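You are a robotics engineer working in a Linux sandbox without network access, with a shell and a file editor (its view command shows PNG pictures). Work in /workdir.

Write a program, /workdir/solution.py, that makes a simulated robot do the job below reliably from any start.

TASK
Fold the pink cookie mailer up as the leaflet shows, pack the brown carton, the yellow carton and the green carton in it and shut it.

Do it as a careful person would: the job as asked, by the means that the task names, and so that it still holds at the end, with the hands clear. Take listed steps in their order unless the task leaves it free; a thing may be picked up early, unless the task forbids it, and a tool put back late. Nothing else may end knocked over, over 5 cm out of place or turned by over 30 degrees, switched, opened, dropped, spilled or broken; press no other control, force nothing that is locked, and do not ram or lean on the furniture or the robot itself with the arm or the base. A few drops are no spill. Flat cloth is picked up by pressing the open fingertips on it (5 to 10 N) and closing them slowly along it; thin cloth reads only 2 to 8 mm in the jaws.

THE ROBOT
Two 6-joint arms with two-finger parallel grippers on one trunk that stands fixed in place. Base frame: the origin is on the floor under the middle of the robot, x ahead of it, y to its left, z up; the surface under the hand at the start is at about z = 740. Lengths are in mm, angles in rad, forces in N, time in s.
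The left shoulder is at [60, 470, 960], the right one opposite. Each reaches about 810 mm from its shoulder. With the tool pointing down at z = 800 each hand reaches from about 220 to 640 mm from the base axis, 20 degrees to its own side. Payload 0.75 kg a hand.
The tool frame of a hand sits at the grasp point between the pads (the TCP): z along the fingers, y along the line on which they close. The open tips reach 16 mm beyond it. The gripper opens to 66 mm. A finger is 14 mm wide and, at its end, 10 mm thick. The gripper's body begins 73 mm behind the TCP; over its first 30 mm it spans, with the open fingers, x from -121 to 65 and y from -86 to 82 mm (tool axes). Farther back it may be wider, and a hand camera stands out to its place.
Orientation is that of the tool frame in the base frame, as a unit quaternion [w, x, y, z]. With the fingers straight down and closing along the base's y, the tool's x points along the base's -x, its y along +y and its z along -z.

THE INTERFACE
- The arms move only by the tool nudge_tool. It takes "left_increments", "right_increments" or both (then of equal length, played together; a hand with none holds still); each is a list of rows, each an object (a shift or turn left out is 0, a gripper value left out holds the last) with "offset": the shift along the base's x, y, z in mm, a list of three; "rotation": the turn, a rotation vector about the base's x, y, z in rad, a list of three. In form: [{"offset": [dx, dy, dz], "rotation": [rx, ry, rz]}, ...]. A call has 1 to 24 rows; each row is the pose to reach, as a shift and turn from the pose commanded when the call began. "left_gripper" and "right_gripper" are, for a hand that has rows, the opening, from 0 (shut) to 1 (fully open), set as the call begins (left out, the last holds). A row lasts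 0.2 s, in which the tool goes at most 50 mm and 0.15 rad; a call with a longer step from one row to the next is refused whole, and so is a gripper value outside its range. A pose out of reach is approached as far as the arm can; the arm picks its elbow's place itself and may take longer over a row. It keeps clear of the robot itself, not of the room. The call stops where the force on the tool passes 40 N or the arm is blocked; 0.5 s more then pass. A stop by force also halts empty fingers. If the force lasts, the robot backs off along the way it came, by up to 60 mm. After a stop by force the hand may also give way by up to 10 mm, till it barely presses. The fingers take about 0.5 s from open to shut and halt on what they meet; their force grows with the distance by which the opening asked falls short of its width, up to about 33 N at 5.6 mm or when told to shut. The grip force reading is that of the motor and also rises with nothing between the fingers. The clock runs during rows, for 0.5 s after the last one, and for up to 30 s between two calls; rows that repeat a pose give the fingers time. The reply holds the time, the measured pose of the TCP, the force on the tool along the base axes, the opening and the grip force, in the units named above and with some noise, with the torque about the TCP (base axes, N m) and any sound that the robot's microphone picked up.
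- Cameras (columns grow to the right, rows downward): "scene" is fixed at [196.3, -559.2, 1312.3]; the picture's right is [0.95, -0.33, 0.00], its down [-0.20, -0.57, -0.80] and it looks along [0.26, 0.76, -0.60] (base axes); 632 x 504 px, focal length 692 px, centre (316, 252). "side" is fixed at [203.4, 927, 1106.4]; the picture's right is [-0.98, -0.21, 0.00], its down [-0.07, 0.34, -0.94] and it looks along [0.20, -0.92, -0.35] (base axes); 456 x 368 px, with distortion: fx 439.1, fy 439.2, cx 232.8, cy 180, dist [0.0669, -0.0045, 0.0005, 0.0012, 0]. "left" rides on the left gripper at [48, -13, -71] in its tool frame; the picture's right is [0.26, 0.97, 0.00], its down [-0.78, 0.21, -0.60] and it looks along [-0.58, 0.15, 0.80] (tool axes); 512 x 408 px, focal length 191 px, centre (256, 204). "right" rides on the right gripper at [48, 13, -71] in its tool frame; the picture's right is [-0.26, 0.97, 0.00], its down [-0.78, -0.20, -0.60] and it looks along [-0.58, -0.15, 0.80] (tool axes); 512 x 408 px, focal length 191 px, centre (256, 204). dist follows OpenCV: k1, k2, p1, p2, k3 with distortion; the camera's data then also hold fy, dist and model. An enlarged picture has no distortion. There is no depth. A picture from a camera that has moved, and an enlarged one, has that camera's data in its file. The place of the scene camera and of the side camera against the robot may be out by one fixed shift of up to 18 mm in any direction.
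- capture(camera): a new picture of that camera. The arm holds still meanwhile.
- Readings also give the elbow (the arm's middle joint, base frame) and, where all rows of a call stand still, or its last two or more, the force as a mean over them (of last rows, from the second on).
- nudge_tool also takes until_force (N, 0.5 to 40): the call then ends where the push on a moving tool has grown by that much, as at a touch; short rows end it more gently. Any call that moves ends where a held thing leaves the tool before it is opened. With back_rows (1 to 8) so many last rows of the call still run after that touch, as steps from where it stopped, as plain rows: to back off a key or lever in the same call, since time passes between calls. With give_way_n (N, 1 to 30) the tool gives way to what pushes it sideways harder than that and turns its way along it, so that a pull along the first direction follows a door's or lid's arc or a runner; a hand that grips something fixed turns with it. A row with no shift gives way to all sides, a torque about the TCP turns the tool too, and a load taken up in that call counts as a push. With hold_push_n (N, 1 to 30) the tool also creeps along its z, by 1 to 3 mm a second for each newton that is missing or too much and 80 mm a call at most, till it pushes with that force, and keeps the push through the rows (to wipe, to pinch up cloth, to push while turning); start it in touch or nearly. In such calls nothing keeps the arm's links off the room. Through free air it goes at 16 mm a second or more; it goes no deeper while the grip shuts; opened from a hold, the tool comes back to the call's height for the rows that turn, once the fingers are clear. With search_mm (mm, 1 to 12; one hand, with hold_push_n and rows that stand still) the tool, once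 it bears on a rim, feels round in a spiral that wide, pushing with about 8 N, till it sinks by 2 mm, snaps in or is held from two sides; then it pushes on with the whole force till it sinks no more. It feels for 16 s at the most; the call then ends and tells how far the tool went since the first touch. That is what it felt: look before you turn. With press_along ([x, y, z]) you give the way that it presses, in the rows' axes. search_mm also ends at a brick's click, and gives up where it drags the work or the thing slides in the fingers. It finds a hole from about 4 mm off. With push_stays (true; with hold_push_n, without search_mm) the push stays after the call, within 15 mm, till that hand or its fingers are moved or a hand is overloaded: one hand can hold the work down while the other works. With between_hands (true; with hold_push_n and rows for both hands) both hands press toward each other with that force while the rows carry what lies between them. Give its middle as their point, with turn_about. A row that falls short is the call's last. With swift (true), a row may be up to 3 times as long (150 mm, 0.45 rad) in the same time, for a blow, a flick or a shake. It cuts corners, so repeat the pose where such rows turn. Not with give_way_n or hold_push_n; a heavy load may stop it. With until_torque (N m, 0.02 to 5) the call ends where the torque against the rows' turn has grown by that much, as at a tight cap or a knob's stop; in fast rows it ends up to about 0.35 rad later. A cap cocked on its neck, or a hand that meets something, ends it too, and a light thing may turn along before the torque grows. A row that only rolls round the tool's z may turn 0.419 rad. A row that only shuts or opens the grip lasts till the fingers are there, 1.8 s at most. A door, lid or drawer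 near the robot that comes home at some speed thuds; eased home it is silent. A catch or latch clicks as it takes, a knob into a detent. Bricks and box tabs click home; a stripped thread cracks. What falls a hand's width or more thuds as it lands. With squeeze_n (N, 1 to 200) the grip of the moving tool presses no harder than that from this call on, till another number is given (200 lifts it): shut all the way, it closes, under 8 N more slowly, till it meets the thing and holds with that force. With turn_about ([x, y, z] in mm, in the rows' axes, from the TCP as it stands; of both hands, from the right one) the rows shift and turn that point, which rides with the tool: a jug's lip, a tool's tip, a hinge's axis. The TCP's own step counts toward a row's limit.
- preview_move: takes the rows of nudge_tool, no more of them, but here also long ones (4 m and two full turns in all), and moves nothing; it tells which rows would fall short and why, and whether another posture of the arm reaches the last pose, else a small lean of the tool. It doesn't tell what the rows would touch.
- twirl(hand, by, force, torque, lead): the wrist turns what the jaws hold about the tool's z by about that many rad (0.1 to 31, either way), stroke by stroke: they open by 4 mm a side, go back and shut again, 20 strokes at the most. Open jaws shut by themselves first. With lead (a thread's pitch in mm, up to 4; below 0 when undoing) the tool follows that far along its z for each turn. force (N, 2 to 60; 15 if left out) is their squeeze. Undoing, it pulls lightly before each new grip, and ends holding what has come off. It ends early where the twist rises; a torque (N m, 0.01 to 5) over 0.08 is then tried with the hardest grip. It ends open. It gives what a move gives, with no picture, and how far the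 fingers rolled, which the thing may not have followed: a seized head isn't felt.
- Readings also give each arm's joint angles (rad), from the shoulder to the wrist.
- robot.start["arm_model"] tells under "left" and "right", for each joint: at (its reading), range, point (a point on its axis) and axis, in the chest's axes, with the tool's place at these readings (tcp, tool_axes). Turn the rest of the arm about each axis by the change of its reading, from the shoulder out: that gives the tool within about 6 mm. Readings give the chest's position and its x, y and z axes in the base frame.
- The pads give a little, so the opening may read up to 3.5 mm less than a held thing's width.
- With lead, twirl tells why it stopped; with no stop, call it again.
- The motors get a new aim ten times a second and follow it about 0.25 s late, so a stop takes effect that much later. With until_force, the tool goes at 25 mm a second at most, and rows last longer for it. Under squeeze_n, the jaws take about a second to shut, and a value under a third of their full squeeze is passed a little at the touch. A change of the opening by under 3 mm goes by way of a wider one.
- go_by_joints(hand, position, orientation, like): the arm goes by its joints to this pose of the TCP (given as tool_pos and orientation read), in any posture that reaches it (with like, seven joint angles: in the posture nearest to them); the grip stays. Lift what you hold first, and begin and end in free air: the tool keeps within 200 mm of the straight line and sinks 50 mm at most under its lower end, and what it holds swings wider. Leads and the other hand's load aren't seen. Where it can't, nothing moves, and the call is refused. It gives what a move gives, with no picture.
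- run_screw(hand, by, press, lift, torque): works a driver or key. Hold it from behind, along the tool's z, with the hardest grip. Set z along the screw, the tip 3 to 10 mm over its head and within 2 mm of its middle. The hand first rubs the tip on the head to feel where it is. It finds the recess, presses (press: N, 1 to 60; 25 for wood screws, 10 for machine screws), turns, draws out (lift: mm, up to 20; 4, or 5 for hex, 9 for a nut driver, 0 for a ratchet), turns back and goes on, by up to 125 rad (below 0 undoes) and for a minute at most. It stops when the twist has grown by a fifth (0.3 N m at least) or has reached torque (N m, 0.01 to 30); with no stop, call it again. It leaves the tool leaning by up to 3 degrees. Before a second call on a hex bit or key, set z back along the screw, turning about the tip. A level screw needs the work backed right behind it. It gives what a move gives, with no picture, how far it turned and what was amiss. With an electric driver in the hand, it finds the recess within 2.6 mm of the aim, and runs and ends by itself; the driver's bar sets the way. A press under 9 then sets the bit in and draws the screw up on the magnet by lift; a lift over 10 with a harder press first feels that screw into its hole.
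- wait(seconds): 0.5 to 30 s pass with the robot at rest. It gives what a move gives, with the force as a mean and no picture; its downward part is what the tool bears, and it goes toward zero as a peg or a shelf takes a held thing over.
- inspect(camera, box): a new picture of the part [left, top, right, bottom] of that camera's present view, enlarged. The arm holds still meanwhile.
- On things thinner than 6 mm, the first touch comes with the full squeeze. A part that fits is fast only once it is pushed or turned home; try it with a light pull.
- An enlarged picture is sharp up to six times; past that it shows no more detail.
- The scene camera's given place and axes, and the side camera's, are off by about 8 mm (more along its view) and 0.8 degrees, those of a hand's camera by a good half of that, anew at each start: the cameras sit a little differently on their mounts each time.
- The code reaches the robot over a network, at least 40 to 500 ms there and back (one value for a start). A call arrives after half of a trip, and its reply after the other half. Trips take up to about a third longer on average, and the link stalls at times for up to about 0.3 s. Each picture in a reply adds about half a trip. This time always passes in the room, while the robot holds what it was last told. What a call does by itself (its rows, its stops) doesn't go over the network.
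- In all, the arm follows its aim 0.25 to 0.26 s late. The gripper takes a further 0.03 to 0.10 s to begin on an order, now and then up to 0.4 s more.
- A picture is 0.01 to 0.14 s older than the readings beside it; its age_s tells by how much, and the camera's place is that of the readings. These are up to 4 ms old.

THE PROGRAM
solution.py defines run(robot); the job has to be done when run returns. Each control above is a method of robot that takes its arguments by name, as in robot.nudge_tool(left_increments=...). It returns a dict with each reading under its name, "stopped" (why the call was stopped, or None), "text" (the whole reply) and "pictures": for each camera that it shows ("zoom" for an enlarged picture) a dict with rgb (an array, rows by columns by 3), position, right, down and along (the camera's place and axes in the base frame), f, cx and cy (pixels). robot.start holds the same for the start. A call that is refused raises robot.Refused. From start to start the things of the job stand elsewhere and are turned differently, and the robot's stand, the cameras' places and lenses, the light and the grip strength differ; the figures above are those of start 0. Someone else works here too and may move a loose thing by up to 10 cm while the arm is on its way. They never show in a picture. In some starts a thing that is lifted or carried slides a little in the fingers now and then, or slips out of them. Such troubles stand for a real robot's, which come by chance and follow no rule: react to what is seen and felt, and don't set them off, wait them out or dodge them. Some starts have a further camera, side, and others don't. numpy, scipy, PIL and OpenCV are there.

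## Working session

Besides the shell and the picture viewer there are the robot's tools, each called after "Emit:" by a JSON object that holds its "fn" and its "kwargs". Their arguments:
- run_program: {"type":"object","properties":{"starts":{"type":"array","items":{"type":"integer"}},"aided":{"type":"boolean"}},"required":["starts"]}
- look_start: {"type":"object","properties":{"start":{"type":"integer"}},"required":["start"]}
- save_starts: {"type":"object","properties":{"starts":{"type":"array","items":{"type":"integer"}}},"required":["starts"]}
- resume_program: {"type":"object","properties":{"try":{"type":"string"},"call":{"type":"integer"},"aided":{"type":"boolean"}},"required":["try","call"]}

Start 0 reads:
t: 0.0
left_tool_pos: [394.8, 310.2, 989.6]
left_orientation: [-0.004, 0.001, 1.0, 0.003]
left_contact_force: [-0.6, 0.1, -0.5]
left_wrist_torque: [-0.03, 0.0, -0.01]
left_grip_width: 65.9
left_grasp_force: 0.1
left_joint angles: [0.447, 0.072, 0.0, 1.721, -0.002, 1.361, 0.445]
left_elbow: [129.8, 435.8, 1257.0]
right_tool_pos: [280.8, -73.0, 1043.8]
right_orientation: [-0.002, 0.0, 1.0, -0.005]
right_contact_force: [-0.7, -0.4, 0.2]
right_wrist_torque: [0.02, 0.0, -0.03]
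right_grip_width: 65.8
right_grasp_force: 0.1
right_joint angles: [1.065, 0.346, 0.0, 1.155, -0.002, 1.653, 1.063]
right_elbow: [137.4, -332.7, 1220.4]
chest position: [-0.0, 0.0, 959.9]
chest axes: [[1.0, 0.0, 0.0], [0.0, 1.0, 0.0], [0.0, 0.0, 1.0]]
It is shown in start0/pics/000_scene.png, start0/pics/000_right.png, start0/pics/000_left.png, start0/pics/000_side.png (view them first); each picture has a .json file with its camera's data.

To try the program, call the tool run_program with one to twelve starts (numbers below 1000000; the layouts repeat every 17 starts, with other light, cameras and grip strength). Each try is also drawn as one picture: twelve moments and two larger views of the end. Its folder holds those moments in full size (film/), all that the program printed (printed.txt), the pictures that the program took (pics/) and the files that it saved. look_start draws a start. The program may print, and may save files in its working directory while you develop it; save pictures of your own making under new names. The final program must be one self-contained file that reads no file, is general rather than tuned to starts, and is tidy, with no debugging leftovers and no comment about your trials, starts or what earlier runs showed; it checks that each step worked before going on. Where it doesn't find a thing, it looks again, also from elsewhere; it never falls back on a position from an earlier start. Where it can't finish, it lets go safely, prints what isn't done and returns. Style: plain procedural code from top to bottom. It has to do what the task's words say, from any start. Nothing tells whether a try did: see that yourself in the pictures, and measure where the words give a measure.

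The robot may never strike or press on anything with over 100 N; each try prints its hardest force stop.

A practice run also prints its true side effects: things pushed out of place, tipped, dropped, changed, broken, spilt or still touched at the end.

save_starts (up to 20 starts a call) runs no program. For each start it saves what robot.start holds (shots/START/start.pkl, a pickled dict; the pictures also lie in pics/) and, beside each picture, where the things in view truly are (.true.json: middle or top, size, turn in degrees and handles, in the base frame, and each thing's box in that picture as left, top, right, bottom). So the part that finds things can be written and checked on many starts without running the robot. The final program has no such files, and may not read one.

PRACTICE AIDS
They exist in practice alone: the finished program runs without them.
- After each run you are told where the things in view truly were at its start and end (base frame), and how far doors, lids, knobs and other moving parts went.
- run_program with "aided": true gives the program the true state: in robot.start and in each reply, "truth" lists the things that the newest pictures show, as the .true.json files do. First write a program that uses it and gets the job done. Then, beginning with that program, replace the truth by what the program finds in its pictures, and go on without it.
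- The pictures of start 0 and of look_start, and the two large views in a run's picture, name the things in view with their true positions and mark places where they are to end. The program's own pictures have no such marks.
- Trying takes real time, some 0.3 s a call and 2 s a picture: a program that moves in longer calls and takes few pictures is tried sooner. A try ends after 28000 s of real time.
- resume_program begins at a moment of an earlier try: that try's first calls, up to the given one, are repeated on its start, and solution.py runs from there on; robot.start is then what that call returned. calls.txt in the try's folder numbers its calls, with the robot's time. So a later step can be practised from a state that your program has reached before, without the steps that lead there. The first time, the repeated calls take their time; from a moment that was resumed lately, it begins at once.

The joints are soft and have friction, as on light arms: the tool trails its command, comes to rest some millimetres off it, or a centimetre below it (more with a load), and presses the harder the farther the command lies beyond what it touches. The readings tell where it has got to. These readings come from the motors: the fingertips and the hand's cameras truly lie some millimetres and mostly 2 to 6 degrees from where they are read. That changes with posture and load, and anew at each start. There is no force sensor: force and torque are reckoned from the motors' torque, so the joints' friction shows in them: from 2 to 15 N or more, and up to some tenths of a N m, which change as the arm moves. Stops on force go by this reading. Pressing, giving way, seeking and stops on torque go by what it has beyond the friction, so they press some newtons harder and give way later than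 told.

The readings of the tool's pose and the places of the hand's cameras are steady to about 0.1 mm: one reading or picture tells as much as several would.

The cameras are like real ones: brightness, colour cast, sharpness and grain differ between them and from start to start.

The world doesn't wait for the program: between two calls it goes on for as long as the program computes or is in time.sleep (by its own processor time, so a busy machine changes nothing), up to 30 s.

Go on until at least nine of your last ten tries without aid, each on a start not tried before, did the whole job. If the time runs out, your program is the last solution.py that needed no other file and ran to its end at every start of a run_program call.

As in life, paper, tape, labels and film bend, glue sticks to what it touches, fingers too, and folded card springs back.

```bash
cd /workdir; ls -laR . | head -50; nproc; free -g; python3 -V
```

```text
.:
total 16
drwxr-xr-x  4 agent agent 4096 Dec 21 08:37 .
drwxr-xr-x 22 root  root  4096 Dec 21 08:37 ..
drwxr-xr-x  2 agent agent 4096 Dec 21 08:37 pics
drwxr-xr-x  3 agent agent 4096 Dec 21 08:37 start0

./pics:
total 8
drwxr-xr-x 2 agent agent 4096 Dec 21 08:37 .
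drwxr-xr-x 4 agent agent 4096 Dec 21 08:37 ..

./start0:
total 12
drwxr-xr-x 3 agent agent 4096 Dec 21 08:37 .
drwxr-xr-x 4 agent agent 4096 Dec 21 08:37 ..
drwxr-xr-x 2 agent agent 4096 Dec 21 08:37 pics

./start0/pics:
total 1292
drwxr-xr-x 2 agent agent   4096 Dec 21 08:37 .
drwxr-xr-x 3 agent agent   4096 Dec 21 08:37 ..
-rw-r--r-- 1 agent agent    196 Jan  1  1970 000_left.json
-rw-r--r-- 1 agent agent 303116 Jan  1  1970 000_left.png
-rw-r--r-- 1 agent agent    197 Jan  1  1970 000_right.json
-rw-r--r-- 1 agent agent 284882 Jan  1  1970 000_right.png
-rw-r--r-- 1 agent agent    196 Jan  1  1970 000_scene.json
-rw-r--r-- 1 agent agent 451700 Jan  1  1970 000_scene.png
-rw-r--r-- 1 agent agent    275 Jan  1  1970 000_side.json
-rw-r--r-- 1 agent agent 245952 Jan  1  1970 000_side.png
2
               total        used        free      shared  buff/cache   available
Mem:               3           0           3           0           0           3
Swap:              0           0           0
Python 3.13.15
```

View /workdir/start0/pics/000_scene.png

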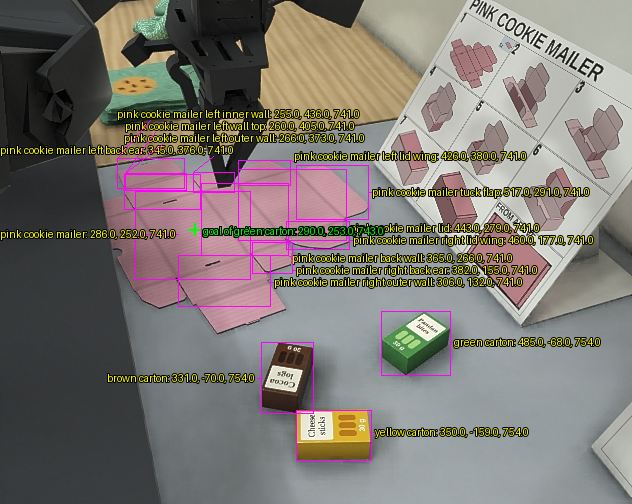

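View /workdir/start0/pics/000_right.png

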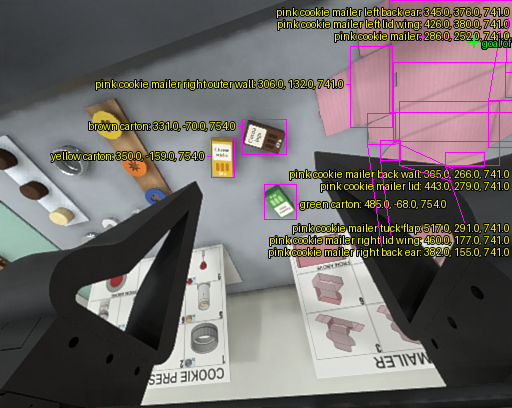

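View /workdir/start0/pics/000_left.png

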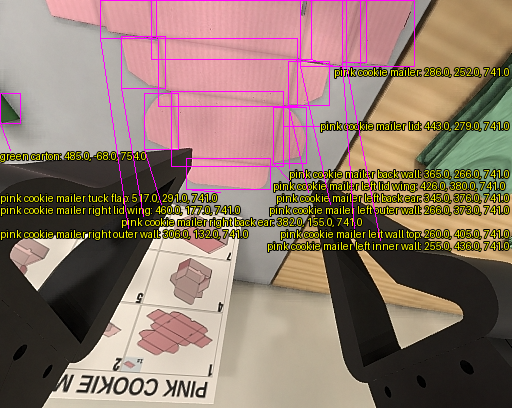

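View /workdir/start0/pics/000_side.png

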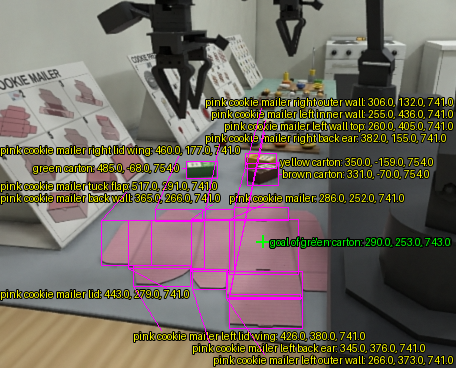

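Emit:
{"fn": "save_starts", "kwargs": {"starts": [0,1,2,3,4,5,6,7,8,9,10,11,12,13,14,15,16]}}

```text
shots/0: start.pkl, pics/000_scene.true.json, pics/000_right.true.json, pics/000_left.true.json, pics/000_side.true.json
shots/1: start.pkl, pics/000_scene.true.json, pics/000_right.true.json, pics/000_left.true.json, pics/000_side.true.json
shots/2: start.pkl, pics/000_scene.true.json, pics/000_right.true.json, pics/000_left.true.json, pics/000_side.true.json
shots/3: start.pkl, pics/000_scene.true.json, pics/000_right.true.json, pics/000_left.true.json, pics/000_side.true.json
shots/4: start.pkl, pics/000_scene.true.json, pics/000_right.true.json, pics/000_left.true.json, pics/000_side.true.json
shots/5: start.pkl, pics/000_scene.true.json, pics/000_right.true.json, pics/000_left.true.json, pics/000_side.true.json
shots/6: start.pkl, pics/000_scene.true.json, pics/000_right.true.json, pics/000_left.true.json, pics/000_side.true.json
shots/7: start.pkl, pics/000_scene.true.json, pics/000_right.true.json, pics/000_left.true.json, pics/000_side.true.json
shots/8: start.pkl, pics/000_scene.true.json, pics/000_right.true.json, pics/000_left.true.json, pics/000_side.true.json
shots/9: start.pkl, pics/000_scene.true.json, pics/000_right.true.json, pics/000_left.true.json, pics/000_side.true.json
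shots/10: start.pkl, pics/000_scene.true.json, pics/000_right.true.json, pics/000_left.true.json, pics/000_side.true.json
shots/11: start.pkl, pics/000_scene.true.json, pics/000_right.true.json, pics/000_left.true.json, pics/000_side.true.json
shots/12: start.pkl, pics/000_scene.true.json, pics/000_right.true.json, pics/000_left.true.json, pics/000_side.true.json
shots/13: start.pkl, pics/000_scene.true.json, pics/000_right.true.json, pics/000_left.true.json, pics/000_side.true.json
shots/14: start.pkl, pics/000_scene.true.json, pics/000_right.true.json, pics/000_left.true.json, pics/000_side.true.json
shots/15: start.pkl, pics/000_scene.true.json, pics/000_right.true.json, pics/000_left.true.json, pics/000_side.true.json
shots/16: start.pkl, pics/000_scene.true.json, pics/000_right.true.json, pics/000_left.true.json, pics/000_side.true.json
```

```bash
cd /workdir; cat start0/pics/*.json; ls -R shots | head -40
```

```text
{"position": [346.8, 296.6, 1060.9], "right": [-0.2559, 0.9667, 0.0072], "down": [0.7812, 0.2023, 0.5906], "along": [0.5694, 0.1568, -0.8069], "f": 190.6, "cx": 256.0, "cy": 204.0, "age_s": 0.045}{"position": [232.8, -59.1, 1115.7], "right": [0.2548, 0.967, -0.0121], "down": [0.7786, -0.1977, 0.5956], "along": [0.5734, -0.1612, -0.8033], "f": 190.6, "cx": 256.0, "cy": 204.0, "age_s": 0.016}{"position": [196.3, -559.2, 1312.3], "right": [0.9457, -0.325, 0.0], "down": [-0.1953, -0.5683, -0.7993], "along": [0.2598, 0.7559, -0.6009], "f": 692.4, "cx": 316.0, "cy": 252.0, "age_s": 0.027}{"position": [203.4, 927.0, 1106.4], "right": [-0.9777, -0.2102, 0.0], "down": [-0.0728, 0.3386, -0.9381], "along": [0.1972, -0.9172, -0.3463], "f": 439.1, "cx": 232.8, "cy": 180.0, "fy": 439.2, "dist": [0.0669, -0.0045, 0.0005, 0.0012, 0], "model": "radial", "age_s": 0.037}shots:
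0
1
10
11
12
13
14
15
16
2
3
4
5
6
7
8
9

shots/0:
pics
start.pkl

shots/0/pics:
000_left.json
000_left.png
000_left.true.json
000_right.json
000_right.png
000_right.true.json
000_scene.json
000_scene.png
000_scene.true.json
000_side.json
000_side.png
000_side.true.json

shots/1:
pics
start.pkl
```

```bash
cd /workdir; python3 -c "
import json,pickle
d=json.load(open('shots/0/pics/000_scene.true.json'))
print(type(d))
for t in (d if isinstance(d,list) else d.items()): print(t)
s=pickle.load(open('shots/0/start.pkl','rb'))
for k,v in s.items():
    if k!='pictures': print(k,v)
for k,v in s['pictures'].items(): print(k,{a:b for a,b in v.items() if a!='rgb'})
"; pip list 2>/dev/null
```

```text
<class 'dict'>
('time_s', 0.0)
('things', [{'name': 'pink cookie mailer', 'centre': [286.0, 252.0, 741.0], 'size': [186.0, 103.0, 3.0], 'yaw': -81.0, 'tilt': 0, 'foot_top_z': [740.0, 743.0], 'box': [135, 191, 250, 279]}, {'name': 'brown carton', 'centre': [331.0, -70.0, 754.0], 'size': [40.0, 72.0, 28.0], 'yaw': 148.0, 'tilt': 0, 'foot_top_z': [740.0, 768.0], 'box': [261, 342, 313, 413]}, {'name': 'pink cookie mailer inside', 'top': [290.0, 253.0, 743.0], 'size': [142.0, 76.0], 'yaw': -81.0}, {'name': 'yellow carton', 'centre': [350.0, -159.0, 754.0], 'size': [40.0, 72.0, 28.0], 'yaw': 72.0, 'tilt': 0, 'foot_top_z': [740.0, 768.0], 'box': [296, 410, 371, 460]}, {'name': 'green carton', 'centre': [485.0, -68.0, 754.0], 'size': [40.0, 72.0, 28.0], 'yaw': -68.0, 'tilt': 0, 'foot_top_z': [740.0, 768.0], 'box': [381, 311, 450, 375]}, {'name': 'pink cookie mailer back wall', 'centre': [365.0, 266.0, 741.0], 'moves': 'turns', 'axis': [0.16, -0.99, 0.0], 'pivot': [336.0, 261.0, 741.0], 'now': -0.0, 'shut_open': [90.0, 0.0], 'box': [201, 183, 288, 255]}, {'name': 'pink cookie mailer lid', 'centre':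 [443.0, 279.0, 741.0], 'moves': 'turns', 'axis': [0.16, -0.99, 0.0], 'pivot': [394.0, 270.0, 741.0], 'now': -0.0, 'shut_open': [90.0, 0.0], 'box': [238, 169, 346, 240]}, {'name': 'pink cookie mailer left lid wing', 'centre': [426.0, 380.0, 741.0], 'handles': [[433.0, 402.0, 741.0]], 'moves': 'turns', 'axis': [0.99, 0.16, 0.0], 'pivot': [428.0, 359.0, 741.0], 'now': 0.0, 'shut_open': [90.0, 0.0], 'box': [238, 160, 290, 185]}, {'name': 'pink cookie mailer left back ear', 'centre': [345.0, 376.0, 741.0], 'handles': [[339.0, 392.0, 741.0]], 'moves': 'turns', 'axis': [0.99, 0.16, 0.0], 'pivot': [351.0, 354.0, 741.0], 'now': 0.0, 'shut_open': [90.0, 0.0], 'box': [193, 172, 234, 192]}, {'name': 'pink cookie mailer tuck flap', 'centre': [517.0, 291.0, 741.0], 'handles': [[535.0, 294.0, 741.0]], 'moves': 'turns', 'axis': [0.16, -0.99, 0.0], 'pivot': [492.0, 287.0, 741.0], 'now': -0.0, 'shut_open': [90.0, 0.0], 'box': [296, 165, 368, 219]}, {'name': 'pink cookie mailer left outer wall', 'centre': [266.0, 373.0, 741.0], 'moves': 'turns', 'axis': [0.99, 0.16, 0.0], 'pivot': [270.0, 344.0, 741.0], 'now': -0.0, 'shut_open': [90.0, 0.0], 'box': [124, 174, 200, 209]}, {'name': 'pink cookie mailer right lid wing', 'centre': [460.0, 177.0, 741.0], 'handles': [[474.0, 159.0, 741.0]], 'moves': 'turns', 'axis': [-0.99, -0.16, 0.0], 'pivot': [455.0, 197.0, 741.0], 'now': 0.0, 'shut_open': [90.0, 0.0], 'box': [286, 221, 349, 249]}, {'name': 'pink cookie mailer right back ear', 'centre': [382.0, 155.0, 741.0], 'handles': [[381.0, 137.0, 741.0]], 'moves': 'turns', 'axis': [-0.99, -0.16, 0.0], 'pivot': [381.0, 177.0, 741.0], 'now': 0.0, 'shut_open': [90.0, 0.0], 'box': [252, 242, 292, 273]}, {'name': 'pink cookie mailer left wall top', 'centre': [260.0, 405.0, 741.0], 'moves': 'turns', 'axis': [0.99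, 0.16, 0.0], 'pivot': [261.0, 402.0, 741.0], 'now': -0.0, 'shut_open': [90.0, 0.0], 'box': [125, 173, 186, 190]}, {'name': 'pink cookie mailer left inner wall', 'centre': [255.0, 436.0, 741.0], 'handles': [[252.0, 457.0, 741.0]], 'moves': 'turns', 'axis': [0.99, 0.16, 0.0], 'pivot': [260.0, 408.0, 741.0], 'now': -0.0, 'shut_open': [90.0, 0.0], 'box': [117, 158, 184, 188]}, {'name': 'pink cookie mailer right outer wall', 'centre': [306.0, 132.0, 741.0], 'moves': 'turns', 'axis': [-0.99, -0.16, 0.0], 'pivot': [301.0, 160.0, 741.0], 'now': -0.0, 'shut_open': [90.0, 0.0], 'box': [178, 255, 270, 306]}])
stopped None
text t: 0.0
left_tool_pos: [394.8, 310.2, 989.6]
left_orientation: [-0.004, 0.001, 1.0, 0.003]
left_contact_force: [-0.6, 0.1, -0.5]
left_wrist_torque: [-0.03, 0.0, -0.01]
left_grip_width: 65.9
left_grasp_force: 0.1
left_joint angles: [0.447, 0.072, 0.0, 1.721, -0.002, 1.361, 0.445]
left_elbow: [129.8, 435.8, 1257.0]
right_tool_pos: [280.8, -73.0, 1043.8]
right_orientation: [-0.002, 0.0, 1.0, -0.005]
right_contact_force: [-0.7, -0.4, 0.2]
right_wrist_torque: [0.02, 0.0, -0.03]
right_grip_width: 65.8
right_grasp_force: 0.1
right_joint angles: [1.065, 0.346, 0.0, 1.155, -0.002, 1.653, 1.063]
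right_elbow: [137.4, -332.7, 1220.4]
chest position: [-0.0, 0.0, 959.9]
chest axes: [[1.0, 0.0, 0.0], [0.0, 1.0, 0.0], [0.0, 0.0, 1.0]]
t 0.0
left_tool_pos [394.8, 310.2, 989.6]
left_orientation [-0.004, 0.001, 1.0, 0.003]
left_contact_force [-0.6, 0.1, -0.5]
left_wrist_torque [-0.03, 0.0, -0.01]
left_grip_width 65.9
left_grasp_force 0.1
left_joint angles [0.447, 0.072, 0.0, 1.721, -0.002, 1.361, 0.445]
left_elbow [129.8, 435.8, 1257.0]
right_tool_pos [280.8, -73.0, 1043.8]
right_orientation [-0.002, 0.0, 1.0, -0.005]
right_contact_force [-0.7, -0.4, 0.2]
right_wrist_torque [0.02, 0.0, -0.03]
right_grip_width 65.8
right_grasp_force 0.1
right_joint angles [1.065, 0.346, 0.0, 1.155, -0.002, 1.653, 1.063]
right_elbow [137.4, -332.7, 1220.4]
chest position [-0.0, 0.0, 959.9]
chest axes [[1.0, 0.0, 0.0], [0.0, 1.0, 0.0], [0.0, 0.0, 1.0]]
arm_model {'left': {'at': [0.44611, 0.07103, 0.0, 1.72089, -0.00105, 1.36083, 0.44436], 'range': [[-3.05433, 3.05433], [-1.81514, 1.22173], [0.0, 0.0], [0.03491, 3.10669], [-3.05433, 3.05433], [-1.8326, 2.19911], [-3.05433, 3.05433]], 'point': [[60.0, 470.0, -48.0], [60.0, 470.0, 0.0], [60.0, 470.0, 0.0], [132.8, 435.2, 295.0], [308.8, 351.0, 251.2], [396.8, 308.9, 229.3], [395.8, 309.5, 124.5]], 'axis': [[0.0, 0.0, -1.0], [0.4314, 0.9022, 0.0], [0.0, 0.0, 0.0], [0.4314, 0.9022, 0.0], [-0.8802, 0.4209, 0.2192], [0.4316, 0.9021, 0.001], [0.0096, -0.0057, 0.9999]], 'slides': [False, False, False, False, False, False, False], 'tcp': [395.0, 310.1, 29.5], 'tool_axes': [[-1.0, 0.0011, 0.0088], [0.0011, 1.0, 0.0057], [-0.0088, 0.0057, -0.9999]]}, 'right': {'at': [1.0643, 0.34505, 0.0, 1.15471, -0.00105, 1.65352, 1.06273], 'range': [[-3.05433, 3.05433], [-1.81514, 1.22173], [0.0, 0.0], [0.03491, 3.10669], [-3.05433, 3.05433], [-1.8326, 2.19911], [-3.05433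, 3.05433]], 'point': [[60.0, -470.0, -48.1], [60.0, -470.0, 0.0], [60.0, -470.0, 0.0], [136.4, -332.3, 262.2], [233.2, -157.8, 276.4], [281.6, -70.6, 283.5], [281.1, -71.7, 178.7]], 'axis': [[0.0, 0.0, 1.0], [-0.8744, 0.4852, 0.0], [0.0, 0.0, 0.0], [-0.8744, 0.4852, 0.0], [0.4839, 0.8722, 0.071], [-0.8744, 0.4852, -0.0011], [-0.0048, -0.0108, -0.9999]], 'slides': [False, False, False, False, False, False, False], 'tcp': [280.7, -72.8, 83.7], 'tool_axes': [[-1.0, -0.0006, 0.004], [-0.0006, 0.9999, -0.0108], [-0.004, -0.0108, -0.9999]]}}
scene {'position': array([ 196.3, -559.2, 1312.3]), 'right': array([ 0.9457, -0.325 ,  0.    ]), 'down': array([-0.1953, -0.5683, -0.7993]), 'along': array([ 0.2598,  0.7559, -0.6009]), 'f': 692.4, 'cx': 316.0, 'cy': 252.0, 'age_s': 0.027}
right {'position': array([ 232.8,  -59.1, 1115.7]), 'right': array([ 0.2548,  0.967 , -0.0121]), 'down': array([ 0.7786, -0.1977,  0.5956]), 'along': array([ 0.5734, -0.1612, -0.8033]), 'f': 190.6, 'cx': 256.0, 'cy': 204.0, 'age_s': 0.016}
left {'position': array([ 346.8,  296.6, 1060.9]), 'right': array([-0.2559,  0.9667,  0.0072]), 'down': array([0.7812, 0.2023, 0.5906]), 'along': array([ 0.5694,  0.1568, -0.8069]), 'f': 190.6, 'cx': 256.0, 'cy': 204.0, 'age_s': 0.045}
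side {'position': array([ 203.4,  927. , 1106.4]), 'right': array([-0.9777, -0.2102,  0.    ]), 'down': array([-0.0728,  0.3386, -0.9381]), 'along': array([ 0.1972, -0.9172, -0.3463]), 'f': 439.1, 'cx': 232.8, 'cy': 180.0, 'fy': 439.2, 'dist': array([ 0.0669, -0.0045,  0.0005,  0.0012,  0.    ]), 'model': 'radial', 'age_s': 0.037}
```

View /workdir/shots/0/pics/000_scene.png

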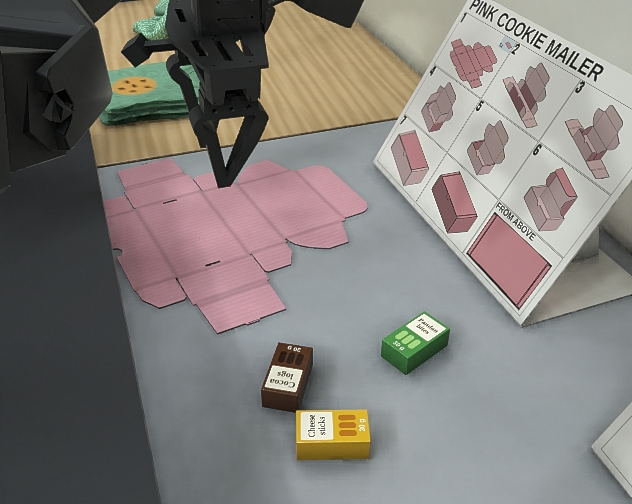

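```bash
cd /workdir; mkdir -p dev v; cat > dev/sheet.py <<'E'
import sys
from PIL import Image, ImageDraw
def sheet(files,out,cols=3,w=632,labels=None):
    ims=[Image.open(f).convert('RGB') for f in files]
    h=max(int(i.height*w/i.width) for i in ims)
    rows=(len(ims)+cols-1)//cols
    S=Image.new('RGB',(cols*w,rows*h))
    for k,i in enumerate(ims):
        i=i.resize((w,int(i.height*w/i.width)),Image.LANCZOS)
        d=ImageDraw.Draw(i); d.text((3,3),labels[k] if labels else '/'.join(files[k].split('/')[-3:]),fill=(255,255,0))
        S.paste(i,((k%cols)*w,(k//cols)*h))
    S.save(out)
if __name__=='__main__':
    sheet(sys.argv[4:],sys.argv[1],int(sys.argv[2]),int(sys.argv[3]))
E
python3 dev/sheet.py v/a.png 4 480 $(for i in $(seq 1 16); do echo shots/$i/pics/000_scene.png; done)
python3 -c "
import json,pickle,glob
for s in range(17):
    T={}
    for f in glob.glob(f'shots/{s}/pics/*.true.json'):
        for t in json.load(open(f))['things']: T[t['name']]=t
    st=pickle.load(open(f'shots/{s}/start.pkl','rb'))
    print(s,list(st['pictures']),st['left_tool_pos'],st['right_tool_pos'],st['chest position'],st['pictures']['scene']['position'],st['pictures']['scene']['f'])
    for n,t in T.items():
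        if 'size' in t: print('    ',n,t.get('centre',t.get('top')),t['size'],t['yaw'])
"
cat > solution.py <<'E'
def run(robot):
    for box in ([430,0,560,110],[520,30,632,200],[400,70,520,180],[380,120,500,250],[500,140,610,250],[460,200,570,320],[90,150,230,260],[100,230,300,345],[230,150,380,270]):
        robot.inspect(camera='scene',box=box)
E
```

```text
0 ['scene', 'right', 'left', 'side'] [394.8, 310.2, 989.6] [280.8, -73.0, 1043.8] [-0.0, 0.0, 959.9] [ 196.3 -559.2 1312.3] 692.4
     pink cookie mailer [286.0, 252.0, 741.0] [186.0, 103.0, 3.0] -81.0
     brown carton [331.0, -70.0, 754.0] [40.0, 72.0, 28.0] 148.0
     pink cookie mailer inside [290.0, 253.0, 743.0] [142.0, 76.0] -81.0
     yellow carton [350.0, -159.0, 754.0] [40.0, 72.0, 28.0] 72.0
     green carton [485.0, -68.0, 754.0] [40.0, 72.0, 28.0] -68.0
1 ['scene', 'right', 'left', 'side'] [372.7, 189.9, 1005.2] [331.4, -125.9, 983.3] [0.2, -0.2, 959.9] [ 705.2  434.  1512.1] 503.0
     pink cookie mailer [309.0, 154.0, 741.0] [186.0, 103.0, 3.0] -75.0
     brown carton [279.0, -114.0, 754.0] [40.0, 72.0, 28.0] -33.0
     pink cookie mailer inside [312.0, 155.0, 743.0] [142.0, 76.0] -75.0
     yellow carton [332.0, -209.0, 754.0] [40.0, 72.0, 28.0] 101.0
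     green carton [393.0, -110.0, 754.0] [40.0, 72.0, 28.0] -100.0
2 ['scene', 'right', 'left', 'side'] [376.8, 180.0, 985.3] [271.5, -101.0, 1063.3] [-0.0, -0.0, 959.6] [ 209.5  730.6 1386.9] 551.1
     pink cookie mailer [308.0, 140.0, 741.0] [186.0, 103.0, 3.0] -82.0
     brown carton [571.0, -67.0, 754.0] [40.0, 72.0, 28.0] -69.0
     pink cookie mailer inside [312.0, 141.0, 743.0] [142.0, 76.0] -82.0
     yellow carton [465.0, -67.0, 754.0] [40.0, 72.0, 28.0] -70.0
     green carton [393.0, -176.0, 754.0] [40.0, 72.0, 28.0] -76.0
3 ['scene', 'right', 'left', 'side'] [374.9, 186.0, 1022.0] [347.0, -68.6, 1004.2] [-0.0, -0.3, 960.0] [ 195.9  785.6 1315.2] 615.9
     pink cookie mailer [344.0, 196.0, 741.0] [186.0, 103.0, 3.0] -69.0
     brown carton [339.0, -88.0, 754.0] [40.0, 72.0, 28.0] 113.0
     pink cookie mailer inside [348.0, 197.0, 743.0] [142.0, 76.0] -69.0
     yellow carton [408.0, -190.0, 754.0] [40.0, 72.0, 28.0] -56.0
     green carton [527.0, 6.0, 754.0] [40.0, 72.0, 28.0] -98.0
4 ['scene', 'right', 'left', 'side'] [313.2, 166.2, 1059.2] [317.8, -156.9, 1029.0] [0.0, -0.1, 959.8] [ 573.2  671.4 1373.2] 567.3
     pink cookie mailer [336.0, 144.0, 741.0] [186.0, 103.0, 3.0] -115.0
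     brown carton [392.0, -70.0, 754.0] [40.0, 72.0, 28.0] -112.0
     pink cookie mailer inside [340.0, 142.0, 743.0] [142.0, 76.0] -115.0
     yellow carton [255.0, -121.0, 754.0] [40.0, 72.0, 28.0] 94.0
     green carton [455.0, -194.0, 754.0] [40.0, 72.0, 28.0] 18.0
     yellow flower disc [288.0, -336.0, 760.0] [48.0, 48.0, 5.0] -90.0
     orange star disc [368.0, -336.0, 760.0] [48.0, 48.0, 5.0] -90.0
     wooden disc rest [368.0, -336.0, 749.0] [60.0, 230.0, 18.0] -90.0
5 ['scene', 'right', 'left', 'side'] [338.7, 103.2, 1013.4] [334.4, -116.2, 1038.4] [0.2, -0.1, 959.9] [ 279.6  674.  1405.2] 502.6
     pink cookie mailer [363.0, 147.0, 741.0] [186.0, 103.0, 3.0] -102.0
     brown carton [431.0, -146.0, 754.0] [40.0, 72.0, 28.0] -90.0
     pink cookie mailer inside [367.0, 147.0, 743.0] [142.0, 76.0] -102.0
     yellow carton [532.0, -99.0, 754.0] [40.0, 72.0, 28.0] -154.0
     green carton [478.0, -259.0, 754.0] [40.0, 72.0, 28.0] -8.0
6 ['scene', 'right', 'left', 'side'] [332.6, 122.4, 997.4] [268.7, -107.7, 1061.9] [0.0, -0.0, 960.1] [  77.   734.3 1313. ] 578.5
     pink cookie mailer [295.0, 133.0, 741.0] [186.0, 103.0, 3.0] -103.0
     brown carton [436.0, -183.0, 754.0] [40.0, 72.0, 28.0] 108.0
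     pink cookie mailer inside [299.0, 132.0, 743.0] [142.0, 76.0] -103.0
     yellow carton [506.0, -85.0, 754.0] [40.0, 72.0, 28.0] 105.0
     green carton [548.0, -205.0, 754.0] [40.0, 72.0, 28.0] -109.0
7 ['scene', 'right', 'left', 'side'] [341.1, 95.2, 1020.3] [385.5, -161.5, 982.9] [-0.1, -0.0, 960.1] [ 649.4  357.3 1611.9] 605.6
     pink cookie mailer [249.0, 115.0, 741.0] [186.0, 103.0, 3.0] -83.0
     brown carton [500.0, -305.0, 754.0] [40.0, 72.0, 28.0] -12.0
     pink cookie mailer inside [253.0, 115.0, 743.0] [142.0, 76.0] -83.0
     yellow carton [470.0, -45.0, 754.0] [40.0, 72.0, 28.0] -73.0
     green carton [506.0, -183.0, 754.0] [40.0, 72.0, 28.0] -110.0
8 ['scene', 'right', 'left', 'side'] [337.3, 106.4, 991.4] [270.0, -106.1, 1075.5] [-0.1, -0.2, 960.0] [ 312.5  660.7 1406.9] 532.7
     pink cookie mailer [377.0, 93.0, 741.0] [186.0, 103.0, 3.0] -64.0
     brown carton [342.0, -130.0, 754.0] [40.0, 72.0, 28.0] 79.0
     pink cookie mailer inside [380.0, 95.0, 743.0] [142.0, 76.0] -64.0
     yellow carton [573.0, -59.0, 754.0] [40.0, 72.0, 28.0] -37.0
     green carton [549.0, -219.0, 754.0] [40.0, 72.0, 28.0] -20.0
9 ['scene', 'right', 'left', 'side'] [346.8, 70.7, 991.7] [372.4, -190.5, 967.1] [-0.0, 0.1, 959.9] [ 175.5  664.8 1394.5] 538.9
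     pink cookie mailer [251.0, 62.0, 741.0] [186.0, 103.0, 3.0] -101.0
     brown carton [323.0, -202.0, 754.0] [40.0, 72.0, 28.0] -5.0
     pink cookie mailer inside [254.0, 61.0, 743.0] [142.0, 76.0] -101.0
     yellow carton [525.0, -94.0, 754.0] [40.0, 72.0, 28.0] 89.0
     green carton [419.0, -224.0, 754.0] [40.0, 72.0, 28.0] -177.0
10 ['scene', 'right', 'left', 'side'] [333.2, 119.9, 1032.8] [373.3, -262.5, 1019.5] [0.0, 0.0, 959.9] [   21.6 -1348.7  1661.9] 692.4
     pink cookie mailer [285.0, 49.0, 741.0] [186.0, 103.0, 3.0] -83.0
     brown carton [432.0, -102.0, 754.0] [40.0, 72.0, 28.0] -120.0
     pink cookie mailer inside [289.0, 49.0, 743.0] [142.0, 76.0] -83.0
     yellow carton [346.0, -223.0, 754.0] [40.0, 72.0, 28.0] -134.0
     green carton [592.0, -113.0, 754.0] [40.0, 72.0, 28.0] -162.0
     orange star disc [368.0, -436.0, 760.0] [48.0, 48.0, 5.0] -90.0
     blue clover disc [448.0, -436.0, 760.0] [48.0, 48.0, 5.0] -90.0
     yellow flower disc [288.0, -436.0, 760.0] [48.0, 48.0, 5.0] -90.0
11 ['scene', 'right', 'left', 'side'] [345.7, 77.2, 984.5] [266.3, -115.0, 1070.5] [-0.0, -0.2, 960.2] [ 218.8 -607.9 1475.8] 666.8
     pink cookie mailer [342.0, 137.0, 741.0] [186.0, 103.0, 3.0] -112.0
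     brown carton [344.0, -197.0, 754.0] [40.0, 72.0, 28.0] 174.0
     pink cookie mailer inside [346.0, 135.0, 743.0] [142.0, 76.0] -112.0
     yellow carton [542.0, -311.0, 754.0] [40.0, 72.0, 28.0] -75.0
     green carton [402.0, -107.0, 754.0] [40.0, 72.0, 28.0] 96.0
12 ['scene', 'right', 'left', 'side'] [267.0, 114.0, 1070.0] [382.7, -246.6, 991.5] [-0.1, 0.2, 959.8] [ 105.8  685.8 1377.4] 588.7
     pink cookie mailer [359.0, 110.0, 741.0] [186.0, 103.0, 3.0] -81.0
     brown carton [499.0, -126.0, 754.0] [40.0, 72.0, 28.0] -180.0
     pink cookie mailer inside [363.0, 111.0, 743.0] [142.0, 76.0] -81.0
     yellow carton [381.0, -163.0, 754.0] [40.0, 72.0, 28.0] 39.0
     green carton [273.0, -218.0, 754.0] [40.0, 72.0, 28.0] 24.0
     orange star disc [368.0, -436.0, 760.0] [48.0, 48.0, 5.0] -90.0
     blue clover disc [448.0, -436.0, 760.0] [48.0, 48.0, 5.0] -90.0
     wooden disc rest [368.0, -436.0, 749.0] [60.0, 230.0, 18.0] -90.0
     yellow flower disc [288.0, -436.0, 760.0] [48.0, 48.0, 5.0] -90.0
     red press knob [543.0, -436.0, 754.0] [36.0, 36.0, 28.0] -90.0
13 ['scene', 'right', 'left', 'side'] [341.6, 91.3, 995.7] [266.6, -112.2, 1070.9] [0.1, -0.1, 960.0] [ 258.7 -477.5 1526.3] 662.4
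     pink cookie mailer [403.0, 130.0, 741.0] [186.0, 103.0, 3.0] -128.0
     brown carton [333.0, -163.0, 754.0] [40.0, 72.0, 28.0] -83.0
     pink cookie mailer inside [406.0, 127.0, 743.0] [142.0, 76.0] -128.0
     yellow carton [443.0, -192.0, 754.0] [40.0, 72.0, 28.0] 20.0
     green carton [592.0, -176.0, 754.0] [40.0, 72.0, 28.0] 14.0
14 ['scene', 'right', 'left', 'side'] [380.2, 174.4, 987.7] [273.9, -95.0, 1066.7] [-0.1, 0.1, 959.9] [ 126.8  715.  1348.7] 692.4
     pink cookie mailer [331.0, 133.0, 741.0] [186.0, 103.0, 3.0] -111.0
     brown carton [431.0, -188.0, 754.0] [40.0, 72.0, 28.0] -133.0
     pink cookie mailer inside [335.0, 131.0, 743.0] [142.0, 76.0] -111.0
     yellow carton [548.0, -126.0, 754.0] [40.0, 72.0, 28.0] -36.0
     green carton [317.0, -140.0, 754.0] [40.0, 72.0, 28.0] 71.0
15 ['scene', 'right', 'left', 'side'] [273.0, 99.4, 1064.4] [400.0, -121.3, 970.9] [-0.2, 0.1, 960.0] [ 176.6  890.  1666.8] 692.4
     pink cookie mailer [301.0, 122.0, 741.0] [186.0, 103.0, 3.0] -79.0
     brown carton [436.0, -82.0, 754.0] [40.0, 72.0, 28.0] 89.0
     pink cookie mailer inside [305.0, 123.0, 743.0] [142.0, 76.0] -79.0
     yellow carton [402.0, -206.0, 754.0] [40.0, 72.0, 28.0] 61.0
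     green carton [568.0, -25.0, 754.0] [40.0, 72.0, 28.0] -26.0
     orange star disc [368.0, -336.0, 760.0] [48.0, 48.0, 5.0] -90.0
     blue clover disc [448.0, -336.0, 760.0] [48.0, 48.0, 5.0] -90.0
     wooden disc rest [368.0, -336.0, 749.0] [60.0, 230.0, 18.0] -90.0
     yellow flower disc [288.0, -336.0, 760.0] [48.0, 48.0, 5.0] -90.0
16 ['scene', 'right', 'left', 'side'] [446.6, 320.9, 1016.4] [342.1, -91.2, 1001.9] [0.1, 0.1, 960.1] [-108.5  932.7 2173.3] 692.4
     pink cookie mailer [407.0, 256.0, 741.0] [186.0, 103.0, 3.0] -102.0
     brown carton [506.0, -246.0, 754.0] [40.0, 72.0, 28.0] 154.0
     pink cookie mailer inside [411.0, 255.0, 743.0] [142.0, 76.0] -102.0
     yellow carton [422.0, -128.0, 754.0] [40.0, 72.0, 28.0] 77.0
     green carton [465.0, 33.0, 754.0] [40.0, 72.0, 28.0] -112.0
```

View /workdir/v/a.png

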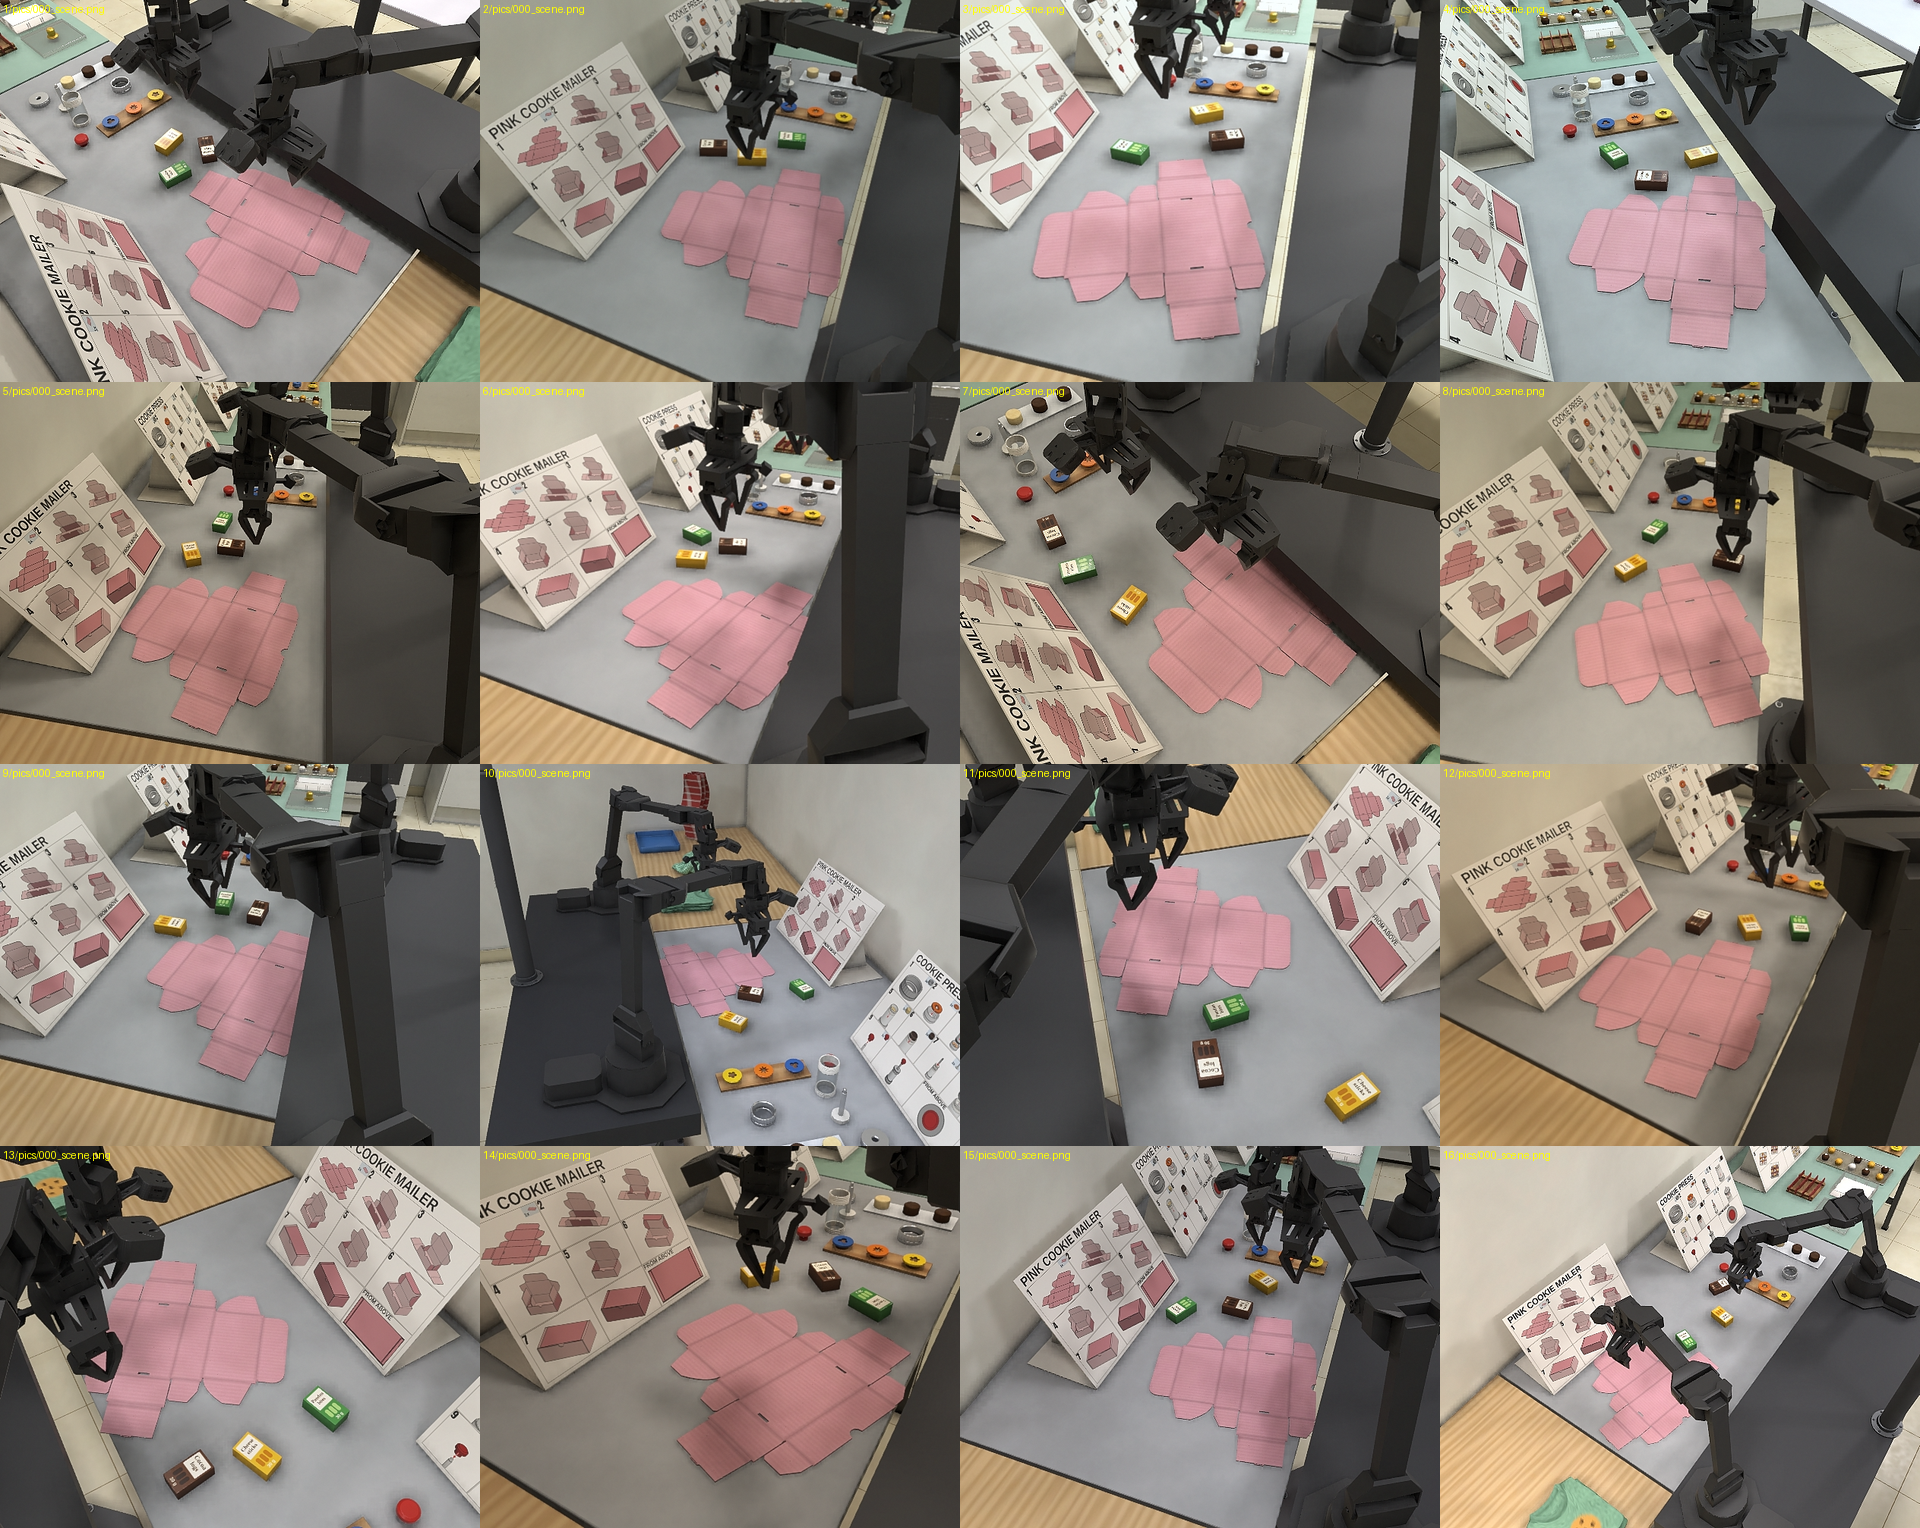

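Emit:
{"fn": "run_program", "kwargs": {"starts": [0]}}

```text
start 0: the program ran to its end; ended at 2 s after 9 calls; force stops 0; side effects: none; picture: runs/002_start0/film.png
truly, at the start (base frame, mm): pink cookie mailer middle [286.0, 252.0, 741.0], turned -81.0 degrees; brown carton middle [331.0, -70.0, 754.0], turned 148.0 degrees; pink cookie mailer inside top [290.0, 253.0, 743.0], turned -81.0 degrees; yellow carton middle [350.0, -159.0, 754.0], turned 72.0 degrees; green carton middle [485.0, -68.0, 754.0], turned -68.0 degrees; pink cookie mailer back wall middle [365.0, 266.0, 741.0], turned to -0.0 degrees (shut 90.0, open 0.0); pink cookie mailer lid middle [443.0, 279.0, 741.0], turned to -0.0 degrees (shut 90.0, open 0.0); pink cookie mailer left lid wing middle [426.0, 380.0, 741.0], turned to 0.0 degrees (shut 90.0, open 0.0); pink cookie mailer left back ear middle [345.0, 376.0, 741.0], turned to 0.0 degrees (shut 90.0, open 0.0); pink cookie mailer tuck flap middle [517.0, 291.0, 741.0], turned to -0.0 degrees (shut 90.0, open 0.0); pink cookie mailer left outer wall middle [266.0, 373.0, 741.0], turned to -0.0 degrees (shut 90.0, open 0.0); pink cookie mailer right lid wing middle [460.0, 177.0, 741.0], turned to 0.0 degrees (shut 90.0, open 0.0); pink cookie mailer right back ear middle [382.0, 155.0, 741.0], turned to 0.0 degrees (shut 90.0, open 0.0); pink cookie mailer left wall top middle [260.0, 405.0, 741.0], turned to -0.0 degrees (shut 90.0, open 0.0); pink cookie mailer left inner wall middle [255.0, 436.0, 741.0], turned to -0.0 degrees (shut 90.0, open 0.0); pink cookie mailer right outer wall middle [306.0, 132.0, 741.0], turned to -0.0 degrees (shut 90.0, open 0.0)
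truly, at the end (base frame, mm): pink cookie mailer middle [286.0, 252.0, 741.0], turned -81.0 degrees; brown carton middle [331.0, -70.0, 754.0], turned 148.0 degrees; pink cookie mailer inside top [290.0, 253.0, 743.0], turned -81.0 degrees; yellow carton middle [350.0, -159.0, 754.0], turned 72.0 degrees; green carton middle [485.0, -68.0, 754.0], turned -68.0 degrees; pink cookie mailer back wall middle [365.0, 266.0, 741.0], turned to -0.0 degrees (shut 90.0, open 0.0); pink cookie mailer lid middle [443.0, 279.0, 741.0], turned to -0.0 degrees (shut 90.0, open 0.0); pink cookie mailer left lid wing middle [426.0, 380.0, 741.0], turned to 0.0 degrees (shut 90.0, open 0.0); pink cookie mailer left back ear middle [345.0, 376.0, 741.0], turned to 0.0 degrees (shut 90.0, open 0.0); pink cookie mailer tuck flap middle [517.0, 291.0, 741.0], turned to -0.0 degrees (shut 90.0, open 0.0); pink cookie mailer left outer wall middle [266.0, 373.0, 741.0], turned to -0.0 degrees (shut 90.0, open 0.0); pink cookie mailer right lid wing middle [460.0, 177.0, 741.0], turned to 0.0 degrees (shut 90.0, open 0.0); pink cookie mailer right back ear middle [382.0, 155.0, 741.0], turned to 0.0 degrees (shut 90.0, open 0.0); pink cookie mailer left wall top middle [260.0, 405.0, 741.0], turned to -0.0 degrees (shut 90.0, open 0.0); pink cookie mailer left inner wall middle [255.0, 436.0, 741.0], turned to -0.0 degrees (shut 90.0, open 0.0); pink cookie mailer right outer wall middle [306.0, 132.0, 741.0], turned to -0.0 degrees (shut 90.0, open 0.0)
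truly, parts that move: pink cookie mailer back wall turns from 90 (shut) to 0 (open) degrees: -0 at the start, -0 to -0 on the way, -0 at the end; pink cookie mailer lid turns from 90 (shut) to 0 (open) degrees: -0 at the start, -0 to -0 on the way, -0 at the end; pink cookie mailer left lid wing turns from 90 (shut) to 0 (open) degrees: 0 at the start, 0 to 0 on the way, 0 at the end; pink cookie mailer left back ear turns from 90 (shut) to 0 (open) degrees: 0 at the start, 0 to 0 on the way, 0 at the end; pink cookie mailer tuck flap turns from 90 (shut) to 0 (open) degrees: -0 at the start, -0 to -0 on the way, -0 at the end; pink cookie mailer left outer wall turns from 90 (shut) to 0 (open) degrees: -0 at the start, -0 to -0 on the way, -0 at the end; pink cookie mailer right lid wing turns from 90 (shut) to 0 (open) degrees: 0 at the start, 0 to 0 on the way, 0 at the end; pink cookie mailer right back ear turns from 90 (shut) to 0 (open) degrees: 0 at the start, 0 to 0 on the way, 0 at the end
```

```bash
cd /workdir; ls -R runs/002_start0; cat runs/002_start0/calls.txt; python3 -c "
from PIL import Image; import glob
for f in sorted(glob.glob('runs/002_start0/pics/*.png')): print(f, Image.open(f).size)"; python3 dev/sheet.py v/a.png 3 632 $(ls runs/002_start0/pics/*zoom*.png)
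```

```text
runs/002_start0:
calls.txt
film
film.png
pics
printed.txt
solution.py

runs/002_start0/film:
00_0s.png
01_0s.png
02_0s.png
03_0s.png
04_0s.png
05_0s.png
06_2s.png
07_2s.png
08_2s.png
09_2s.png
10_2s.png
11_2s.png

runs/002_start0/pics:
000_left.json
000_left.png
000_right.json
000_right.png
000_scene.json
000_scene.png
000_side.json
000_side.png
001_zoom.json
001_zoom.png
002_zoom.json
002_zoom.png
003_zoom.json
003_zoom.png
004_zoom.json
004_zoom.png
005_zoom.json
005_zoom.png
006_zoom.json
006_zoom.png
007_zoom.json
007_zoom.png
008_zoom.json
008_zoom.png
009_zoom.json
009_zoom.png
1 0.1 s inspect
2 0.4 s inspect
3 0.7 s inspect
4 1.0 s inspect
5 1.2 s inspect
6 1.4 s inspect
7 1.6 s inspect
8 1.9 s inspect
9 2.1 s inspect
runs/002_start0/pics/000_left.png (512, 408)
runs/002_start0/pics/000_right.png (512, 408)
runs/002_start0/pics/000_scene.png (632, 504)
runs/002_start0/pics/000_side.png (456, 368)
runs/002_start0/pics/001_zoom.png (632, 504)
runs/002_start0/pics/002_zoom.png (632, 504)
runs/002_start0/pics/003_zoom.png (632, 504)
runs/002_start0/pics/004_zoom.png (632, 504)
runs/002_start0/pics/005_zoom.png (632, 504)
runs/002_start0/pics/006_zoom.png (632, 504)
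runs/002_start0/pics/007_zoom.png (632, 504)
runs/002_start0/pics/008_zoom.png (632, 504)
runs/002_start0/pics/009_zoom.png (632, 504)
```

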